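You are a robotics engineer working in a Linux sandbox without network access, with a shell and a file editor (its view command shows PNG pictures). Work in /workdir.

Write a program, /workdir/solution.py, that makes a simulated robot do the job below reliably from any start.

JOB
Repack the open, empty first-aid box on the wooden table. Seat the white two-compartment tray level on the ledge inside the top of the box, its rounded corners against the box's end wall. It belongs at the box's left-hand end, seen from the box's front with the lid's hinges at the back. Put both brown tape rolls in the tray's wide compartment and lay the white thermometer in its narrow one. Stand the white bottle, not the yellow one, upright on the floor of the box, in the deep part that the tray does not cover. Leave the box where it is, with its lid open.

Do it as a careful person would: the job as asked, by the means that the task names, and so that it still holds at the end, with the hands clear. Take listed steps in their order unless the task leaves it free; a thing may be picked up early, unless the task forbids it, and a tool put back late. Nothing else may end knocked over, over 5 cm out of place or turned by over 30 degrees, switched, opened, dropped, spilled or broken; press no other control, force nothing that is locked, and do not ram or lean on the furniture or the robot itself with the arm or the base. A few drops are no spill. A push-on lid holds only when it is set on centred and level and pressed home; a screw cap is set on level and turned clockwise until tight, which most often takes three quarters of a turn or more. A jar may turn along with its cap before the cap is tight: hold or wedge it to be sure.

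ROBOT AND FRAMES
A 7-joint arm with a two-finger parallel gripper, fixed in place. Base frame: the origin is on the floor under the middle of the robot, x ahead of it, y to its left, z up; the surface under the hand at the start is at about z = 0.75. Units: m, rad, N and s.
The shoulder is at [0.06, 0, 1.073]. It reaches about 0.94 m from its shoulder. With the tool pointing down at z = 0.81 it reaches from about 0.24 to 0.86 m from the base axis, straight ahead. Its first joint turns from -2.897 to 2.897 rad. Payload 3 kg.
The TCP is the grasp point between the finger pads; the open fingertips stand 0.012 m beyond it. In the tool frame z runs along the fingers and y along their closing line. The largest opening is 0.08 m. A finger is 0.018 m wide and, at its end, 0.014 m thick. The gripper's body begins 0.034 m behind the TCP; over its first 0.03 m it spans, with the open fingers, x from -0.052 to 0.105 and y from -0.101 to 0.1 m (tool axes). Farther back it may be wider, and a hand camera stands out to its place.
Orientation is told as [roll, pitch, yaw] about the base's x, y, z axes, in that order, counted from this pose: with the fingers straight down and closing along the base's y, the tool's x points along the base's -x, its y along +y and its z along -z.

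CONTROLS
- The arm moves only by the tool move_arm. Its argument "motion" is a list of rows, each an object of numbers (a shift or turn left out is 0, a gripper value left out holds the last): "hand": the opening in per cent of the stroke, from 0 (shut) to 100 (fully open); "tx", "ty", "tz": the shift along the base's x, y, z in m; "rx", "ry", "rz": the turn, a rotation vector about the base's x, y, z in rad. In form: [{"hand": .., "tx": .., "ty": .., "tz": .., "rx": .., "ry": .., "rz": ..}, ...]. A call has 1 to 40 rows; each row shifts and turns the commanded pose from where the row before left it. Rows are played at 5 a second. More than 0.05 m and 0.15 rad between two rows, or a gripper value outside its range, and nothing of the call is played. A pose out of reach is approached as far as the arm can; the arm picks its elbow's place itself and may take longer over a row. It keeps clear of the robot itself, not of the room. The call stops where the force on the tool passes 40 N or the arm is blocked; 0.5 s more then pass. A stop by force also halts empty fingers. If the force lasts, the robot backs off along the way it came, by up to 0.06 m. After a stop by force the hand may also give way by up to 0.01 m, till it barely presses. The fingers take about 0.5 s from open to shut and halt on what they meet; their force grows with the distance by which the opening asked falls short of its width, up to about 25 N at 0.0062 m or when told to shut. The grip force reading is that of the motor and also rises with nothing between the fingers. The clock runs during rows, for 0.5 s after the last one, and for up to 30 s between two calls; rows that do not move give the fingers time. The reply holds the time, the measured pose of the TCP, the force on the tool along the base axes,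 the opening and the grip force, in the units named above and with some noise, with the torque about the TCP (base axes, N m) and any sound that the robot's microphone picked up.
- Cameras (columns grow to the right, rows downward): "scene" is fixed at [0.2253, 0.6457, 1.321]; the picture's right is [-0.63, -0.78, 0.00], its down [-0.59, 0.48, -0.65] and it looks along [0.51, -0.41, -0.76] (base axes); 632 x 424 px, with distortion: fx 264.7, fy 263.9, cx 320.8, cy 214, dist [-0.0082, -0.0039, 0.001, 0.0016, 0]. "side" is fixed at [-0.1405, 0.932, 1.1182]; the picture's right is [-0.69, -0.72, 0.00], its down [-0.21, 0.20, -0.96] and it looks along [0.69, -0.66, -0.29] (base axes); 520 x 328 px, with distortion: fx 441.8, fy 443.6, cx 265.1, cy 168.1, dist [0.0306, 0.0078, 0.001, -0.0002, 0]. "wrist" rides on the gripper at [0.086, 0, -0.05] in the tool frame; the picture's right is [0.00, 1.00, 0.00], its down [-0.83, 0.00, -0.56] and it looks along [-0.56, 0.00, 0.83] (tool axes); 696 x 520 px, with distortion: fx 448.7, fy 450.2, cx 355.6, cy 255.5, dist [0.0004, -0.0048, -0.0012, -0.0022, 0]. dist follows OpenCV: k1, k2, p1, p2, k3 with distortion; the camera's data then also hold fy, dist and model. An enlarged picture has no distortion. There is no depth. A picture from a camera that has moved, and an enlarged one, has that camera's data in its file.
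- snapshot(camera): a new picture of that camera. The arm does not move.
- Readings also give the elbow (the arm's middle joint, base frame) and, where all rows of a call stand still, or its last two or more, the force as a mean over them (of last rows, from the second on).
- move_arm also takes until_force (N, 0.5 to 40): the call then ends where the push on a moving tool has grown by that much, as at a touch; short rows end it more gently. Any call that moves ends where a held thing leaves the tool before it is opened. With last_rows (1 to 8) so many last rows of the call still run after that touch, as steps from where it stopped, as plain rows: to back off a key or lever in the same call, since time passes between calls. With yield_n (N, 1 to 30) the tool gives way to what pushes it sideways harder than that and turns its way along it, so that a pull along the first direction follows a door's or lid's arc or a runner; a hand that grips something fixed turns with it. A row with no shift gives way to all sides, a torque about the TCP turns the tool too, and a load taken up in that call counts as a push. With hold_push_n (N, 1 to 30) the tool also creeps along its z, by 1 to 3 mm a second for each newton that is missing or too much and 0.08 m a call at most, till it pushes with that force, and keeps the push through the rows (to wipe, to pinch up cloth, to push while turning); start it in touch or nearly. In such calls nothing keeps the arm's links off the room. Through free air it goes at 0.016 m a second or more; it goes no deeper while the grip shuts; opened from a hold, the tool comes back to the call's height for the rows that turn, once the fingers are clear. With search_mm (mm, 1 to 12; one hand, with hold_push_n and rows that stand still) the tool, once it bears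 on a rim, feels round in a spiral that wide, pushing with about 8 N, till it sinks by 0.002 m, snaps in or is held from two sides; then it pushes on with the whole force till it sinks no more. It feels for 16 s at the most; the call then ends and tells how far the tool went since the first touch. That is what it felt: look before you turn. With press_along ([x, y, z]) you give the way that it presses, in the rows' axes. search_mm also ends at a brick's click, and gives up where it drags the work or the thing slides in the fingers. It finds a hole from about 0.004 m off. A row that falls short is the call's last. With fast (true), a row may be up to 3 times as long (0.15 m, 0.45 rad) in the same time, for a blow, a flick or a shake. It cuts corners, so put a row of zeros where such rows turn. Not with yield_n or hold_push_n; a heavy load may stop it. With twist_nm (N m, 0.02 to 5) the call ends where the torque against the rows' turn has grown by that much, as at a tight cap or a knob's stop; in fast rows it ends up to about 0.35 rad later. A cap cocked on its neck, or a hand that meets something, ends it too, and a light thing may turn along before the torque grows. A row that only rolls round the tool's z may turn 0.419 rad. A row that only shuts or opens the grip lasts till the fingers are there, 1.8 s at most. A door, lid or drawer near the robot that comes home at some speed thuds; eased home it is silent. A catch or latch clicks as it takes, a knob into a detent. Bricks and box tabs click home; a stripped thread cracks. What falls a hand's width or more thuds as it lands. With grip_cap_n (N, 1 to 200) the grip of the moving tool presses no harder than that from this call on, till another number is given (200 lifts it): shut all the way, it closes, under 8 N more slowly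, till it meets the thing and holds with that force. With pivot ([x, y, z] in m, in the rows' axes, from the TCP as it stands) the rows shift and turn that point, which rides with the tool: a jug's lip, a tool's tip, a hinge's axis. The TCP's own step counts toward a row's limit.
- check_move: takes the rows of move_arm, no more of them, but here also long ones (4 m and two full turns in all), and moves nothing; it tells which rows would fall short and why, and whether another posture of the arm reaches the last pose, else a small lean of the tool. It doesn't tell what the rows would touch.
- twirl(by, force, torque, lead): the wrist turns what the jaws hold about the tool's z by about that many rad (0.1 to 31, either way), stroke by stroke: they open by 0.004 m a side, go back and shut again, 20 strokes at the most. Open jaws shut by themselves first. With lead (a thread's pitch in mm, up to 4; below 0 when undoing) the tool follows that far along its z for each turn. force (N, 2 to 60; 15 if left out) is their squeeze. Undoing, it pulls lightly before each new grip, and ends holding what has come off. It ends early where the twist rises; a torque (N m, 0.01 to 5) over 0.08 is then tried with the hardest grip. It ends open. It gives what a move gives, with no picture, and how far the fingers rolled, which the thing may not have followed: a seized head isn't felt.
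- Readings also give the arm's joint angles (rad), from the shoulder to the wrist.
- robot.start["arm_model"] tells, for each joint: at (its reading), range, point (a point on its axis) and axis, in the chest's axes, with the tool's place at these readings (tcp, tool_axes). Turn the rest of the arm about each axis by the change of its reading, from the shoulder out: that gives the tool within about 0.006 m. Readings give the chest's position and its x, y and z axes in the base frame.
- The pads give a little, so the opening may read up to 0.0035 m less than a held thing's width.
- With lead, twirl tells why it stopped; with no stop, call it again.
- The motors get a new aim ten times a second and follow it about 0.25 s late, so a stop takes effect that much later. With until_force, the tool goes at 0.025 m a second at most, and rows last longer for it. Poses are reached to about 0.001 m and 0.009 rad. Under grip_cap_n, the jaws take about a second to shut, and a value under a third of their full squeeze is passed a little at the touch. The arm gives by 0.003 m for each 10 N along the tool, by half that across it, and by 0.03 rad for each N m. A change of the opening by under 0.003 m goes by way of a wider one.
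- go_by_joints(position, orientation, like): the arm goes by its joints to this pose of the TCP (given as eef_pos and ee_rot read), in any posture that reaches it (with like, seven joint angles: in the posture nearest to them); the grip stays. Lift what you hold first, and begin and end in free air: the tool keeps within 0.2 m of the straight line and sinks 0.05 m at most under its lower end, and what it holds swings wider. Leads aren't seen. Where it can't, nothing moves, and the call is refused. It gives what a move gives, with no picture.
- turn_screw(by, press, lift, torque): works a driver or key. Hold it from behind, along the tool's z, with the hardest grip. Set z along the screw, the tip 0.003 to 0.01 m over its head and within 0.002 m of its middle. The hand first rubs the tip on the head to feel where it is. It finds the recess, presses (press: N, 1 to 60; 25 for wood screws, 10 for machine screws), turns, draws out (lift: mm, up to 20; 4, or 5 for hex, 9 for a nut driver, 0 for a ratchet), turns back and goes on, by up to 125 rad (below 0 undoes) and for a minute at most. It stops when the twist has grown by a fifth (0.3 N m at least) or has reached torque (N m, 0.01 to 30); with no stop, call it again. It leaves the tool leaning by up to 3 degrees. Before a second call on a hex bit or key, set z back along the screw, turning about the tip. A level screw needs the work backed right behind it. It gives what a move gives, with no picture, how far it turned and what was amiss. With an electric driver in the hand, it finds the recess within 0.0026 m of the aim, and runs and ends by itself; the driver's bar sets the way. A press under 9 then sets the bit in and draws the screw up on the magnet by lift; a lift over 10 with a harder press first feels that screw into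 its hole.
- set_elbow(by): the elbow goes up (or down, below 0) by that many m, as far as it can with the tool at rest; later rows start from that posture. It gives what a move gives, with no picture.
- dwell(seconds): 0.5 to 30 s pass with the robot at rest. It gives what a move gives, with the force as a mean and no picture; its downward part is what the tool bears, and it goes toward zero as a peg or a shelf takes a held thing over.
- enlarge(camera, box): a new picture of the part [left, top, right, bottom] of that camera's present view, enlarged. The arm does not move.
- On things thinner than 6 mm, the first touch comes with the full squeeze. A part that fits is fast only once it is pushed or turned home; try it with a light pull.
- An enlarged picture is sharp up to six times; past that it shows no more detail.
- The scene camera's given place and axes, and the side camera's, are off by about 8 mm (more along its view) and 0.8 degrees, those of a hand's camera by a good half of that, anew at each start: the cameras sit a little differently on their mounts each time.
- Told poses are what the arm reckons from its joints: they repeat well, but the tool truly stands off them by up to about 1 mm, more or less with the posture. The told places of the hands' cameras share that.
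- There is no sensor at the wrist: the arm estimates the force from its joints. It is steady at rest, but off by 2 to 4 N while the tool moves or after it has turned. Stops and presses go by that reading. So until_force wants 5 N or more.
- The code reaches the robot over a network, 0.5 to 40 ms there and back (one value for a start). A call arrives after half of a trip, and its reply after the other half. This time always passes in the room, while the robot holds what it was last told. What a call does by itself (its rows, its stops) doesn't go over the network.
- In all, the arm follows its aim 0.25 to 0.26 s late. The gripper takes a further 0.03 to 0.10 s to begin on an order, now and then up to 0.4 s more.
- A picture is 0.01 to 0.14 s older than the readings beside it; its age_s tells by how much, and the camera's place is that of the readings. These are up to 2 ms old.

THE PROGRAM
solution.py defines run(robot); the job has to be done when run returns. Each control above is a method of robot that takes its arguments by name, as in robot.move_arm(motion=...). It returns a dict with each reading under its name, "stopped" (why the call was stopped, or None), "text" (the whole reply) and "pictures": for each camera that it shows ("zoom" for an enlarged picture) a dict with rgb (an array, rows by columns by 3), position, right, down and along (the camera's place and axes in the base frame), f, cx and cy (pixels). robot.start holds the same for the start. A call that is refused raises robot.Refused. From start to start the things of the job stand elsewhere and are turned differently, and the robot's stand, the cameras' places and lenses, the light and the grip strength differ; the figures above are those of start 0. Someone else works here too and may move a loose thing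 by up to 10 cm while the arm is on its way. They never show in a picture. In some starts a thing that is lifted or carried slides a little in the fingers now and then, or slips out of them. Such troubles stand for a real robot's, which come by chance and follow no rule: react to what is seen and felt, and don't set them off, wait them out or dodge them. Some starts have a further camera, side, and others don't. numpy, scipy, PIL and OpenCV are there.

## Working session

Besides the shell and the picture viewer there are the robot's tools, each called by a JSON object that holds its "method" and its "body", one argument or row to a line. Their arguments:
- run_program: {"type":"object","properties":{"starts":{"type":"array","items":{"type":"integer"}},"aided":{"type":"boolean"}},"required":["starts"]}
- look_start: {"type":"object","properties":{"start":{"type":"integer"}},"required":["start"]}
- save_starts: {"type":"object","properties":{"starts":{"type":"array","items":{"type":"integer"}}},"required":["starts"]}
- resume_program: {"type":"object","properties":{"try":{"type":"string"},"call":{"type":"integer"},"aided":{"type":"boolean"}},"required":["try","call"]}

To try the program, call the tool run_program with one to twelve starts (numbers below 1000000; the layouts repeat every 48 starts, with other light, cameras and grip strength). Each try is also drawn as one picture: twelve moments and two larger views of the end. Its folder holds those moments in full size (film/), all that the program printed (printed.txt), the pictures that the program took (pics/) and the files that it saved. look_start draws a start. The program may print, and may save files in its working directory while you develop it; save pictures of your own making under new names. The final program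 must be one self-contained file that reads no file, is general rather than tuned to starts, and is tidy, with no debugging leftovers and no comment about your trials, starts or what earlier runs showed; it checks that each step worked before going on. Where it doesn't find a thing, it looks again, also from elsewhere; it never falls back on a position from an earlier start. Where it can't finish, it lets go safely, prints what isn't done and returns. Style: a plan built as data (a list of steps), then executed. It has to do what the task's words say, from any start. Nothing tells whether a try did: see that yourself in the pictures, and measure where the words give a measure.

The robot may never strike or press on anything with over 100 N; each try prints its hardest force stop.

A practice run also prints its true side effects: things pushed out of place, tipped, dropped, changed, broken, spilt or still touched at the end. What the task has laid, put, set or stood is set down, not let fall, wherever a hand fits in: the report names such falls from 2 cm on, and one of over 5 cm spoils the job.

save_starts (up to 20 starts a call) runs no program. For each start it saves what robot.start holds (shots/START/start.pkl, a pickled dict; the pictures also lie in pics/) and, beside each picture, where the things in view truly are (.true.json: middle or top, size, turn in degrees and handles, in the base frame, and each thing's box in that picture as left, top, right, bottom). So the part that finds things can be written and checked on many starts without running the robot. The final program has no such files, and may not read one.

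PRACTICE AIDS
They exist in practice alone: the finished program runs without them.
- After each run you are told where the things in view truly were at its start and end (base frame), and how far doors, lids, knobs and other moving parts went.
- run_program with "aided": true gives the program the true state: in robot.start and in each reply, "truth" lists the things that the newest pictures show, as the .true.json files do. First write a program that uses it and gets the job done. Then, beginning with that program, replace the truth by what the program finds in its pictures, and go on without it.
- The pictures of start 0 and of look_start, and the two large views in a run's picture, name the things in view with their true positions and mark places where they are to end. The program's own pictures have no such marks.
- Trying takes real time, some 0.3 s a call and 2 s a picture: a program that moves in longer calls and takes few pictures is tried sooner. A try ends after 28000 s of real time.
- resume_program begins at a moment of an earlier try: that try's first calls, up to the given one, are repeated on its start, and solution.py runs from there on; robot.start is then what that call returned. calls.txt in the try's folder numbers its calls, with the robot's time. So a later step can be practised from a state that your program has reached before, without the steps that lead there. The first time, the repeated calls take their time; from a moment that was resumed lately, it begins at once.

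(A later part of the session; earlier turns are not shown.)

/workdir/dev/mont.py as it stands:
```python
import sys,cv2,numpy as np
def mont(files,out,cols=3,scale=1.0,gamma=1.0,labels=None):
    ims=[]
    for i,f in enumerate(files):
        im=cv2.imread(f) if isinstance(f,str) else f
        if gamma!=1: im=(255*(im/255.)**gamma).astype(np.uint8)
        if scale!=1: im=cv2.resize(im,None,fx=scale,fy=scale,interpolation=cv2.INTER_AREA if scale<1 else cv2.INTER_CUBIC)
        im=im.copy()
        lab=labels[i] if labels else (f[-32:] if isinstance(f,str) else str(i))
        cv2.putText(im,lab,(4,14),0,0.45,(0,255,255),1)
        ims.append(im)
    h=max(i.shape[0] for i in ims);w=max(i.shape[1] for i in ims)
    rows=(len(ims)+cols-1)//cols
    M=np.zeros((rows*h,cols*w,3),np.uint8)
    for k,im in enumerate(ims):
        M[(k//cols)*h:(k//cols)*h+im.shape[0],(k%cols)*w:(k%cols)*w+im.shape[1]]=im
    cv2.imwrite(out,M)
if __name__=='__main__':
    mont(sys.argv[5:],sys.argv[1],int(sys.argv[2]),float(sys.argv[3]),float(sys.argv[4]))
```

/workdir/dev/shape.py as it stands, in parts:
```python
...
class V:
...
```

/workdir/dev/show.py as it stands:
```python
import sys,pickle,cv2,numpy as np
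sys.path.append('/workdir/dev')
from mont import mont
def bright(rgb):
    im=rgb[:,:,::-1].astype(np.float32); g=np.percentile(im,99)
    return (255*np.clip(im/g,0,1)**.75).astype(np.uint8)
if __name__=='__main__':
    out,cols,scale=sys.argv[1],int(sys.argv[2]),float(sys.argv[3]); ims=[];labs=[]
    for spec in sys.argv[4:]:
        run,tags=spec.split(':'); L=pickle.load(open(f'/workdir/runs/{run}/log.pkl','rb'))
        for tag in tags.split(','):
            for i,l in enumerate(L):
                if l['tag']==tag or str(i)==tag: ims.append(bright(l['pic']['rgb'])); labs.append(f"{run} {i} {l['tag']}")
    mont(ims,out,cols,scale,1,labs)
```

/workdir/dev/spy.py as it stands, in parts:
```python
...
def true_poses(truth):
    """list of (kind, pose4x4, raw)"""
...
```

```bash
cd /workdir; cat runs/009_start*/notes.txt | cut -c1-150
```

```text
   !! bottle moved by [ 0.    -0.001  0.011] yaw -1 tilt 0 t=9.0 tcp dist 0.119 tag x
   !! bottle moved by [ 0.004 -0.007 -0.01 ] yaw -1 tilt 1 t=11.5 tcp dist 0.098 tag x
0 0.108 200 w 0.0246 held [-0.6 -0.9 51.3] released [-0.5 -8.7 51.1] z 0.75 
   !! bottle moved by [ 0.    -0.001  0.01 ] yaw 0 tilt 0 t=21.2 tcp dist 0.118 tag x
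   !! bottle moved by [-0.003  0.008 -0.009] yaw -1 tilt 1 t=23.5 tcp dist 0.099 tag x
0 0.108 8 w 0.0252 held [ 0.3 -0.8 51.6] released [ 0.7  7.4 51. ] z 0.75 
   !! bottle moved by [0.    0.    0.011] yaw 0 tilt 1 t=33.4 tcp dist 0.123 tag x
   !! bottle moved by [ 0.     0.    -0.011] yaw 0 tilt 0 t=35.9 tcp dist 0.101 tag x
0 0.112 200 w 0.0246 held [ 0.2  0.1 55.2] released [ 0.4 -0.2 55.9] z 0.75 
   !! bottle moved by [ 0.    -0.001  0.011] yaw 0 tilt 0 t=45.7 tcp dist 0.116 tag x
   !! bottle moved by [ 0.     0.001 -0.011] yaw 0 tilt 0 t=48.1 tcp dist 0.095 tag x
0 0.105 12 w 0.0249 held [ 0.1 -0.6 48.2] released [-0.  -0.1 49.1] z 0.75 
   !! bottle moved by [0.001 0.    0.01 ] yaw 0 tilt 0 t=58.6 tcp dist 0.119 tag x
   !! bottle moved by [-0.001  0.    -0.01 ] yaw 0 tilt 0 t=61.1 tcp dist 0.099 tag x
1 0.108 200 w 0.0252 held [ 5.1 -0.4 51.7] released [ 5.   0.3 52. ] z 0.75 
   !! bottle moved by [0.   0.   0.01] yaw 0 tilt 0 t=72.9 tcp dist 0.118 tag x
   !! bottle moved by [ 0.    0.   -0.01] yaw 0 tilt 0 t=75.4 tcp dist 0.099 tag x
1 0.108 8 w 0.0255 held [ 4.9 -1.2 51.6] released [ 5.2 -0.9 52.2] z 0.75 
   !! bottle moved by [ 0.    -0.001  0.011] yaw 0 tilt 0 t=85.6 tcp dist 0.123 tag x
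   !! bottle moved by [ 0.     0.    -0.011] yaw 0 tilt 0 t=88.1 tcp dist 0.102 tag x
1 0.112 200 w 0.0249 held [ 6.4 -0.9 54.6] released [ 6.5 -0.4 56. ] z 0.75 
   !! bottle moved by [0.    0.003 0.002] yaw -7 tilt 5 t=98.4 tcp dist 0.117 tag x
   !! bottle moved by [ 0.002  0.003 -0.002] yaw -1 tilt 0 t=101.5 tcp dist 0.112 tag x
1 0.105 12 w 0.0255 held [ 4.5  2.7 57.9] released [ 4.2  1.4 57.8] z 0.75 
   !! bottle moved by [0.    0.    0.011] yaw 0 tilt 0 t=110.8 tcp dist 0.118 tag x
   !! bottle moved by [-0.006  0.004 -0.01 ] yaw 0 tilt 0 t=113.3 tcp dist 0.097 tag x
2 0.108 200 w 0.0249 held [ 0.2  0.1 50.7] released [ 0.2  7.  50.7] z 0.75 
   !! bottle moved by [0.    0.    0.011] yaw 0 tilt 1 t=124.8 tcp dist 0.119 tag x
   !! bottle moved by [-0.001  0.    -0.011] yaw 0 tilt 0 t=127.2 tcp dist 0.098 tag x
2 0.108 8 w 0.0255 held [-0.  -0.2 51.6] released [ 0.   0.5 52.2] z 0.75 
   !! bottle moved by [ 0.001 -0.001  0.01 ] yaw 0 tilt 0 t=136.5 tcp dist 0.122 tag x
   !! bottle moved by [ 0.    0.   -0.01] yaw 0 tilt 0 t=139.0 tcp dist 0.102 tag x
2 0.112 200 w 0.0249 held [ 0.8 -1.9 55.7] released [ 0.8 -1.7 55.8] z 0.75 
   !! bottle moved by [0.    0.    0.011] yaw 0 tilt 0 t=148.8 tcp dist 0.116 tag x
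   !! bottle moved by [ 0.    -0.001 -0.011] yaw 0 tilt 0 t=151.2 tcp dist 0.095 tag x
2 0.105 12 w 0.0252 held [-0.4 -0.2 48.9] released [ 0.2 -0.6 49. ] z 0.75 
   !! bottle moved by [ 0.003 -0.006  0.002] yaw 8 tilt 4 t=161.7 tcp dist 0.119 tag x
   !! bottle moved by [ 0.003 -0.003 -0.002] yaw 0 tilt 0 t=164.9 tcp dist 0.117 tag x
3 0.108 200 w 0.0252 held [11.6 -4.8 59.6] released [15.4 -6.4 61. ] z 0.75 
   !! bottle moved by [0.   0.   0.01] yaw 0 tilt 0 t=176.6 tcp dist 0.119 tag x
   !! bottle moved by [ 0.    -0.001 -0.01 ] yaw 0 tilt 0 t=179.0 tcp dist 0.099 tag x
3 0.108 8 w 0.0252 held [ 5.6 -0.1 51.9] released [ 6.2 -0.1 51.8] z 0.75 
   !! bottle moved by [0.001 0.001 0.011] yaw -1 tilt 0 t=189.3 tcp dist 0.123 tag x
   !! bottle moved by [-0.001  0.    -0.011] yaw 0 tilt 0 t=191.8 tcp dist 0.102 tag x
3 0.112 200 w 0.0246 held [ 4.9 -0.9 54.9] released [ 5.5 -0.1 56.1] z 0.75 
   !! bottle moved by [0.    0.    0.011] yaw 0 tilt 0 t=202.9 tcp dist 0.115 tag x
   !! bottle moved by [ 0.     0.    -0.011] yaw 0 tilt 0 t=205.4 tcp dist 0.094 tag x
3 0.105 12 w 0.0249 held [ 5.1 -0.  47.5] released [ 4.8  0.  48.7] z 0.75 
   !! bottle moved by [ 0.    -0.001  0.01 ] yaw 0 tilt 0 t=215.2 tcp dist 0.118 tag x
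   !! bottle moved by [ 0.007  0.    -0.01 ] yaw 0 tilt 0 t=217.7 tcp dist 0.098 tag x
4 0.108 200 w 0.0249 held [ 1.3 -0.6 51.6] released [ 1.  -7.2 51.6] z 0.75 
   !! bottle moved by [0.    0.    0.011] yaw 0 tilt 1 t=227.4 tcp dist 0.119 tag x
   !! bottle moved by [-0.001  0.    -0.011] yaw 0 tilt 0 t=229.9 tcp dist 0.098 tag x
4 0.108 8 w 0.0255 held [-0.   0.2 51.5] released [ 0.2  1.1 52.2] z 0.75 
   !! bottle moved by [0.001 0.    0.011] yaw 0 tilt 1 t=239.7 tcp dist 0.122 tag x
   !! bottle moved by [-0.001  0.    -0.011] yaw 0 tilt 0 t=242.1 tcp dist 0.101 tag x
4 0.112 200 w 0.0249 held [ 0.5 -1.2 54.6] released [ 0.6  0.2 55.7] z 0.75 
   !! bottle moved by [0.    0.001 0.011] yaw 0 tilt 1 t=253.4 tcp dist 0.115 tag x
   !! bottle moved by [-0.002 -0.001 -0.011] yaw 1 tilt 0 t=255.8 tcp dist 0.094 tag x
4 0.105 12 w 0.0252 held [-0.5 -0.1 47.8] released [ 0.   1.8 48.9] z 0.75 
   !! bottle moved by [0.001 0.    0.011] yaw 0 tilt 0 t=7.3 tcp dist 0.119 tag x
   !! bottle moved by [ 0.001 -0.005 -0.01 ] yaw 0 tilt 2 t=9.7 tcp dist 0.097 tag x
   !! bottle moved by [0.    0.    0.008] yaw 0 tilt 2 t=10.4 tcp dist 0.115 tag x
0 0.108 200 w 0.0246 held [-0.8  0.3 51.2] released [-0.2 -5.1 50.5] z 0.757 STUCK
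   !! bottle moved by [ 0.001 -0.005 -0.009] yaw 0 tilt 0 t=12.5 tcp dist 0.098 tag x
    after wide opening [0.75, 0.863] 0 [ 0.003 -0.01 ]
   !! bottle moved by [0.   0.   0.01] yaw 0 tilt 0 t=23.5 tcp dist 0.119 tag x
   !! bottle moved by [ 0.    0.   -0.01] yaw 0 tilt 0 t=26.0 tcp dist 0.099 tag x
0 0.108 8 w 0.0251 held [ 0.3  0.  52.2] released [ 0.5 -0.1 52.6] z 0.75 
   !! bottle moved by [0.    0.    0.011] yaw 0 tilt 0 t=35.6 tcp dist 0.122 tag x
   !! bottle moved by [ 0.     0.001 -0.011] yaw 0 tilt 0 t=38.0 tcp dist 0.102 tag x
0 0.112 200 w 0.0246 held [ 0.6  0.6 54.4] released [ 0.4  1.1 56.6] z 0.75 
   !! bottle moved by [0.   0.   0.01] yaw 0 tilt 0 t=47.4 tcp dist 0.115 tag x
   !! bottle moved by [ 0.    0.   -0.01] yaw 0 tilt 0 t=49.8 tcp dist 0.096 tag x
0 0.105 12 w 0.0251 held [ 0.3  0.  48.9] released [ 0.3 -0.3 49.8] z 0.75 
   !! bottle moved by [ 0.002 -0.006  0.002] yaw 3 tilt 6 t=58.0 tcp dist 0.120 tag x
   !! bottle moved by [ 0.002  0.002 -0.002] yaw 0 tilt 0 t=61.5 tcp dist 0.118 tag x
1 0.108 200 w 0.0249 held [ 8.5 -6.2 60.5] released [ 7.1 -5.7 62.7] z 0.75 
   !! bottle moved by [0.    0.001 0.011] yaw 0 tilt 0 t=71.3 tcp dist 0.119 tag x
   !! bottle moved by [ 0.001 -0.004 -0.011] yaw 0 tilt 0 t=73.8 tcp dist 0.098 tag x
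1 0.108 8 w 0.0253 held [ 4.9  0.2 51. ] released [ 6.  -3.6 51.7] z 0.75 
   !! bottle moved by [ 0.    -0.001  0.01 ] yaw 0 tilt 0 t=83.8 tcp dist 0.123 tag x
   !! bottle moved by [ 0.     0.001 -0.01 ] yaw 0 tilt 0 t=86.3 tcp dist 0.103 tag x
1 0.112 200 w 0.0249 held [ 6.  -0.4 56. ] released [ 6.   0.1 55.8] z 0.75 
   !! bottle moved by [0.   0.   0.01] yaw 1 tilt 0 t=97.1 tcp dist 0.116 tag x
   !! bottle moved by [ 0.    0.   -0.01] yaw -1 tilt 0 t=99.7 tcp dist 0.096 tag x
1 0.105 12 w 0.0253 held [ 5.  -0.3 48.7] released [ 5.3 -0.2 48.9] z 0.75 
   !! bottle moved by [0.   0.   0.01] yaw 0 tilt 0 t=110.0 tcp dist 0.119 tag x
   !! bottle moved by [ 0.001  0.    -0.01 ] yaw 1 tilt 0 t=112.5 tcp dist 0.099 tag x
2 0.108 200 w 0.0249 held [-0.2 -0.  52.3] released [-0.1 -1.1 52.5] z 0.75 
   !! bottle moved by [0.   0.   0.01] yaw -1 tilt 0 t=123.5 tcp dist 0.118 tag x
   !! bottle moved by [ 0.    0.   -0.01] yaw 0 tilt 0 t=125.9 tcp dist 0.098 tag x
2 0.108 8 w 0.0253 held [-0.8  0.3 51.4] released [-0.6  0.2 51.9] z 0.75 
   !! bottle moved by [0.   0.   0.01] yaw 0 tilt 0 t=133.4 tcp dist 0.122 tag x
   !! bottle moved by [ 0.    0.   -0.01] yaw 1 tilt 0 t=136.0 tcp dist 0.103 tag x
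2 0.112 200 w 0.0249 held [-0.5  0.2 55.3] released [-0.3  0.1 56.3] z 0.75 
   !! bottle moved by [0.   0.   0.01] yaw -1 tilt 0 t=146.6 tcp dist 0.115 tag x
   !! bottle moved by [-0.001  0.    -0.01 ] yaw 1 tilt 0 t=149.1 tcp dist 0.096 tag x
2 0.105 12 w 0.0253 held [ 0.1 -0.1 48.7] released [ 0.6  0.4 49. ] z 0.75 
   !! bottle moved by [0.001 0.    0.011] yaw 0 tilt 0 t=159.6 tcp dist 0.119 tag x
   !! bottle moved by [ 0.     0.    -0.011] yaw 0 tilt 0 t=162.0 tcp dist 0.098 tag x
3 0.108 200 w 0.0246 held [ 4.8 -0.4 51.2] released [ 5.  -0.7 52.1] z 0.75 
   !! bottle moved by [-0.001  0.     0.01 ] yaw 0 tilt 0 t=173.5 tcp dist 0.119 tag x
   !! bottle moved by [ 0.    -0.001 -0.01 ] yaw 0 tilt 0 t=176.0 tcp dist 0.099 tag x
3 0.108 8 w 0.0251 held [ 5.7 -0.  52.1] released [ 6.7 -0.2 52.3] z 0.75 
   !! bottle moved by [0.001 0.    0.01 ] yaw -1 tilt 0 t=185.8 tcp dist 0.122 tag x
   !! bottle moved by [-0.001  0.    -0.01 ] yaw 0 tilt 0 t=188.1 tcp dist 0.102 tag x
3 0.112 200 w 0.0246 held [ 5.6 -0.2 55.2] released [ 5.4  0.6 55.5] z 0.75 
   !! bottle moved by [0.   0.   0.01] yaw 1 tilt 0 t=197.3 tcp dist 0.115 tag x
   !! bottle moved by [ 0.    0.   -0.01] yaw -1 tilt 0 t=199.7 tcp dist 0.095 tag x
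3 0.105 12 w 0.0249 held [ 4.5  0.1 47.9] released [ 4.8  0.2 48.5] z 0.75 
   !! bottle moved by [0.   0.   0.01] yaw 0 tilt 0 t=209.3 tcp dist 0.119 tag x
   !! bottle moved by [ 0.    0.   -0.01] yaw 0 tilt 0 t=211.7 tcp dist 0.098 tag x
4 0.108 200 w 0.0251 held [ 0.2 -0.7 52. ] released [ 0.5 -0.5 51.9] z 0.75 
   !! bottle moved by [0.   0.   0.01] yaw 0 tilt 0 t=221.0 tcp dist 0.119 tag x
   !! bottle moved by [ 0.    0.   -0.01] yaw 0 tilt 0 t=223.4 tcp dist 0.099 tag x
4 0.108 8 w 0.0253 held [-0.4 -0.  52.5] released [-0.5 -0.1 52.3] z 0.75 
   !! bottle moved by [0.    0.    0.011] yaw 0 tilt 0 t=231.7 tcp dist 0.122 tag x
   !! bottle moved by [-0.001  0.    -0.011] yaw 0 tilt 0 t=234.2 tcp dist 0.102 tag x
4 0.112 200 w 0.0249 held [-0.1 -0.5 54.8] released [-0.   0.7 56.1] z 0.75 
   !! bottle moved by [0.   0.   0.01] yaw 0 tilt 0 t=243.3 tcp dist 0.116 tag x
   !! bottle moved by [ 0.    0.   -0.01] yaw 0 tilt 0 t=245.8 tcp dist 0.096 tag x
4 0.105 12 w 0.0253 held [ 0.6  0.1 49.1] released [ 0.2 -0.4 49.7] z 0.75 
```

```bash
cd /workdir; python3 dev/show.py view/a.png 4 .62 "008_start5:tray hover,tray down,tray lifted,tray over,tray rim,tray set,tray left,check tray" "008_start6:box view,tray over,tray rim,check tray"
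```

```text
(no output)
```

View /workdir/view/a.png

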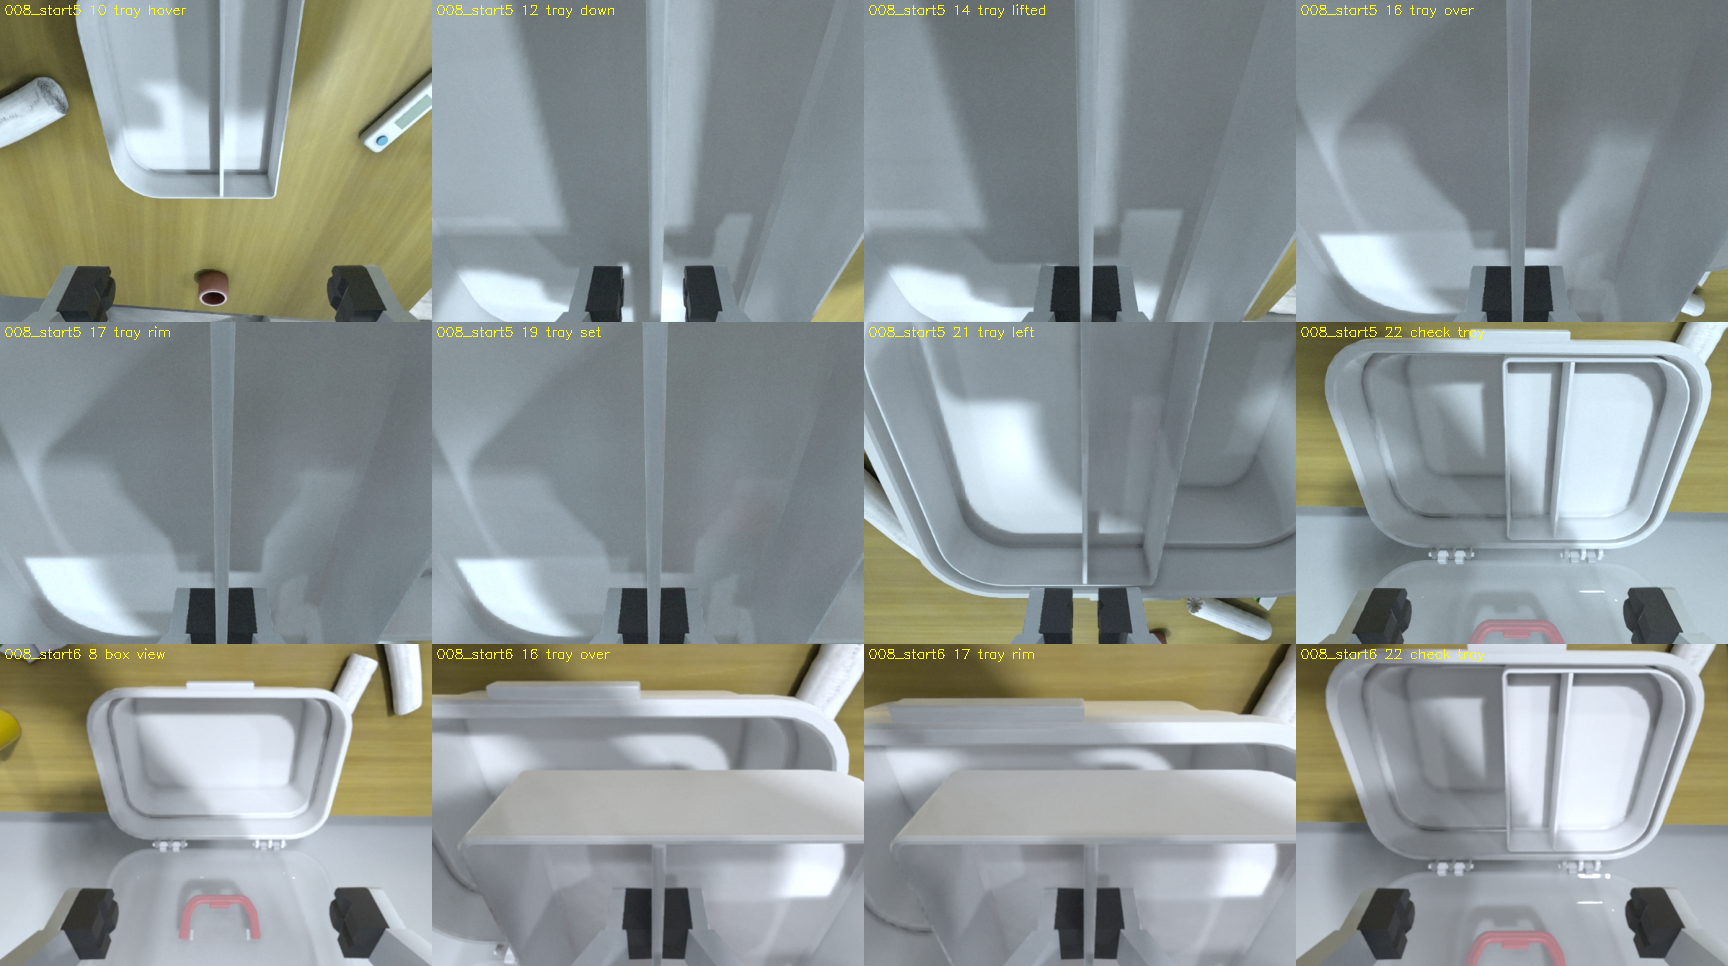

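```bash
cd /workdir; cat > dev/cols.py <<'PYEOF'
import sys,pickle,json,cv2,numpy as np
sys.path.append('/workdir/dev')
from shape import V
from spy import true_poses
from mont import mont
he=np.zeros(6); rows=[]
for n in range(36):
    s=pickle.load(open(f'shots/{n}/start.pkl','rb')); v=V(s['pictures']['wrist'])
    m=np.zeros(v.y.shape,bool); m[490:515,20:70]=1; m[490:515,640:690]=1
    fy,fr,fl=[np.median(c[m]) for c in (v.y,v.r,v.l)]
    wood=(v.y-fy>.3)&(abs(v.r-fr-.1)<.2)
    br=v.l>np.percentile(v.l,50); wh=(v.y-fy<.15)&(abs(v.r-fr)<.1)&br
    o=f'{n:2d} finger y{fy:5.2f} r{fr:5.2f} L{np.exp(fl):4.0f} | wood {wood.mean():.2f} y{np.median(v.y[wood])-fy:5.2f} ({np.percentile(v.y[wood],2)-fy:.2f}..{np.percentile(v.y[wood],98)-fy:.2f}) r{np.median(v.r[wood])-fr:5.2f} ({np.percentile(v.r[wood],.5)-fr:.2f}..{np.percentile(v.r[wood],99.5)-fr:.2f}) L{np.exp(np.median(v.l[wood])):4.0f} | white y{np.median(v.y[wh])-fy:5.2f} r{np.median(v.r[wh])-fr:5.2f}'
    for k,T,raw in true_poses(json.load(open(f'shots/{n}/pics/000_wrist.true.json'))):
        if 'box' in raw and k in('roll','thermometer'):
            l,t,r,b=raw['box']; R=v.r[t:b,l:r].ravel()-fr; Y=v.y[t:b,l:r].ravel()-fy; L=v.l[t:b,l:r].ravel()
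            if len(R)<400: continue
            i=np.argsort(R); i=i[int(.8*len(i)):] if k=='roll' else i[:25]
            o+=f' |{k[:2]} y{np.median(Y[i]):5.2f} r{np.median(R[i]):5.2f}'
    print(o)
PYEOF
python3 dev/cols.py; python3 dev/show.py view/a.png 4 .62 008_start13:survey 008_start15:survey  008_start4:survey
```

```text
 0 finger y-0.11 r-0.10 L  57 | wood 0.64 y 0.70 (0.39..0.81) r 0.16 (0.09..0.20) L  60 | white y-0.03 r 0.00 |ro y 0.44 r 0.61
 1 finger y-0.07 r-0.08 L  79 | wood 0.64 y 0.74 (0.36..0.86) r 0.18 (0.10..0.21) L  63 | white y 0.02 r 0.02 |ro y 0.58 r 0.68
 2 finger y-0.15 r-0.14 L  67 | wood 0.46 y 0.72 (0.40..0.83) r 0.17 (0.08..0.20) L  54 | white y-0.01 r 0.01
 3 finger y-0.20 r-0.16 L  63 | wood 0.56 y 0.76 (0.53..0.87) r 0.18 (0.10..0.23) L  50 | white y 0.02 r 0.02 |ro y 0.44 r 0.62
 4 finger y-0.17 r-0.15 L  98 | wood 0.69 y 0.74 (0.54..0.83) r 0.17 (0.09..0.21) L  64 | white y 0.02 r 0.02 |ro y 0.45 r 0.60 |ro y 0.41 r 0.62 |th y-0.45 r-0.56
 5 finger y-0.13 r-0.13 L  80 | wood 0.75 y 0.70 (0.43..0.82) r 0.16 (0.09..0.20) L  63 | white y-0.01 r-0.00 |ro y 0.56 r 0.68
 6 finger y-0.11 r-0.07 L  81 | wood 0.48 y 0.76 (0.46..0.84) r 0.18 (0.10..0.22) L  65 | white y 0.04 r 0.02 |ro y 0.50 r 0.56 |ro y 0.50 r 0.67 |th y-0.35 r-0.45
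 7 finger y-0.02 r-0.08 L  60 | wood 0.59 y 0.71 (0.39..0.84) r 0.16 (0.07..0.20) L  57 | white y-0.03 r-0.00
 8 finger y-0.10 r-0.10 L  82 | wood 0.54 y 0.70 (0.36..0.81) r 0.16 (0.08..0.21) L  81 | white y-0.00 r 0.01
 9 finger y-0.07 r-0.07 L  85 | wood 0.61 y 0.73 (0.44..0.89) r 0.17 (0.06..0.23) L  63 | white y-0.00 r 0.01 |ro y 0.46 r 0.65 |ro y 0.68 r 0.68
10 finger y-0.12 r-0.10 L  74 | wood 0.41 y 0.72 (0.39..0.84) r 0.17 (0.08..0.21) L  66 | white y 0.00 r 0.01
11 finger y-0.25 r-0.23 L  95 | wood 0.54 y 0.75 (0.48..0.83) r 0.18 (0.10..0.22) L  71 | white y 0.05 r 0.03 |ro y 0.40 r 0.49 |ro y 0.41 r 0.58 |th y-0.32 r-0.41
12 finger y-0.21 r-0.19 L  72 | wood 0.65 y 0.73 (0.38..0.83) r 0.18 (0.09..0.22) L  66 | white y 0.02 r 0.02 |ro y 0.71 r 0.57
13 finger y-0.16 r-0.14 L  64 | wood 0.71 y 0.75 (0.64..0.84) r 0.17 (0.11..0.20) L  56 | white y 0.01 r 0.01 |ro y 0.49 r 0.54
14 finger y-0.15 r-0.12 L  65 | wood 0.66 y 0.74 (0.52..0.85) r 0.18 (0.11..0.21) L  55 | white y 0.01 r 0.02 |ro y 0.52 r 0.66 |ro y 0.39 r 0.38 |th y-0.43 r-0.50
15 finger y-0.12 r-0.12 L  85 | wood 0.63 y 0.73 (0.44..0.85) r 0.17 (0.10..0.21) L  63 | white y 0.01 r 0.02 |ro y 0.53 r 0.64 |th y-0.41 r-0.47
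16 finger y-0.16 r-0.15 L  70 | wood 0.70 y 0.71 (0.51..0.81) r 0.16 (0.10..0.20) L  60 | white y 0.00 r 0.01 |ro y 0.45 r 0.60
17 finger y-0.18 r-0.17 L  73 | wood 0.63 y 0.71 (0.40..0.81) r 0.17 (0.10..0.21) L  68 | white y 0.01 r 0.02
18 finger y-0.16 r-0.16 L  58 | wood 0.71 y 0.76 (0.51..0.87) r 0.18 (0.10..0.22) L  50 | white y 0.01 r 0.02 |ro y 0.52 r 0.70 |ro y 0.48 r 0.65 |th y-0.46 r-0.57
19 finger y-0.14 r-0.13 L  48 | wood 0.70 y 0.73 (0.46..0.85) r 0.18 (0.10..0.22) L  51 | white y 0.00 r 0.02
20 finger y-0.13 r-0.11 L  54 | wood 0.64 y 0.69 (0.43..0.87) r 0.17 (0.10..0.23) L  66 | white y 0.01 r 0.02 |ro y 0.58 r 0.73 |th y-0.43 r-0.50
21 finger y-0.09 r-0.12 L  63 | wood 0.48 y 0.70 (0.37..0.81) r 0.16 (0.10..0.20) L  70 | white y-0.02 r 0.01 |ro y 0.59 r 0.64 |ro y 0.56 r 0.56 |th y-0.43 r-0.47
22 finger y-0.15 r-0.13 L  62 | wood 0.64 y 0.75 (0.62..0.84) r 0.17 (0.11..0.21) L  54 | white y 0.02 r 0.02 |ro y 0.52 r 0.63 |ro y 0.61 r 0.59
23 finger y-0.14 r-0.12 L  71 | wood 0.43 y 0.72 (0.46..0.81) r 0.17 (0.09..0.22) L  81 | white y 0.03 r 0.03 |th y-0.37 r-0.44
24 finger y-0.18 r-0.13 L 109 | wood 0.64 y 0.74 (0.48..0.84) r 0.17 (0.10..0.21) L  64 | white y 0.03 r 0.02 |ro y 0.51 r 0.66 |th y-0.40 r-0.46
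25 finger y-0.11 r-0.10 L  58 | wood 0.60 y 0.67 (0.34..0.84) r 0.18 (0.11..0.22) L  65 | white y 0.01 r 0.03 |ro y 0.62 r 0.69 |ro y 0.61 r 0.63 |th y-0.37 r-0.43
26 finger y-0.19 r-0.16 L  71 | wood 0.56 y 0.72 (0.42..0.82) r 0.18 (0.11..0.22) L  81 | white y 0.02 r 0.02 |ro y 0.72 r 0.67 |ro y 0.64 r 0.68 |th y-0.33 r-0.39
27 finger y-0.13 r-0.15 L  75 | wood 0.55 y 0.62 (0.36..0.77) r 0.16 (0.07..0.21) L  78 | white y-0.02 r 0.02 |ro y 0.56 r 0.71 |ro y 0.48 r 0.55 |th y-0.31 r-0.35
28 finger y-0.14 r-0.14 L  59 | wood 0.70 y 0.72 (0.38..0.87) r 0.17 (0.05..0.23) L  56 | white y 0.00 r 0.01
29 finger y-0.21 r-0.18 L  68 | wood 0.44 y 0.74 (0.49..0.86) r 0.17 (0.09..0.23) L  56 | white y 0.03 r 0.02 |ro y 0.39 r 0.58 |ro y 0.45 r 0.60 |th y-0.37 r-0.46
30 finger y-0.12 r-0.11 L  86 | wood 0.66 y 0.76 (0.59..0.87) r 0.17 (0.10..0.22) L  58 | white y 0.02 r 0.02 |ro y 0.48 r 0.68 |ro y 0.48 r 0.64
31 finger y-0.18 r-0.13 L  77 | wood 0.63 y 0.73 (0.55..0.81) r 0.17 (0.10..0.21) L  66 | white y 0.01 r 0.02 |ro y 0.47 r 0.64 |th y-0.44 r-0.53
32 finger y-0.18 r-0.17 L  52 | wood 0.65 y 0.73 (0.40..0.83) r 0.18 (0.01..0.21) L  60 | white y 0.01 r 0.02 |ro y 0.61 r 0.63
33 finger y-0.12 r-0.08 L  68 | wood 0.60 y 0.71 (0.39..0.82) r 0.16 (0.09..0.20) L  68 | white y-0.00 r 0.01 |ro y 0.49 r 0.66
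34 finger y-0.20 r-0.18 L  72 | wood 0.58 y 0.71 (0.43..0.81) r 0.17 (0.09..0.21) L  65 | white y 0.01 r 0.02
35 finger y-0.20 r-0.15 L 114 | wood 0.68 y 0.75 (0.53..0.84) r 0.17 (0.10..0.22) L  60 | white y 0.02 r 0.02 |ro y 0.45 r 0.57 |ro y 0.47 r 0.55 |th y-0.42 r-0.51
```

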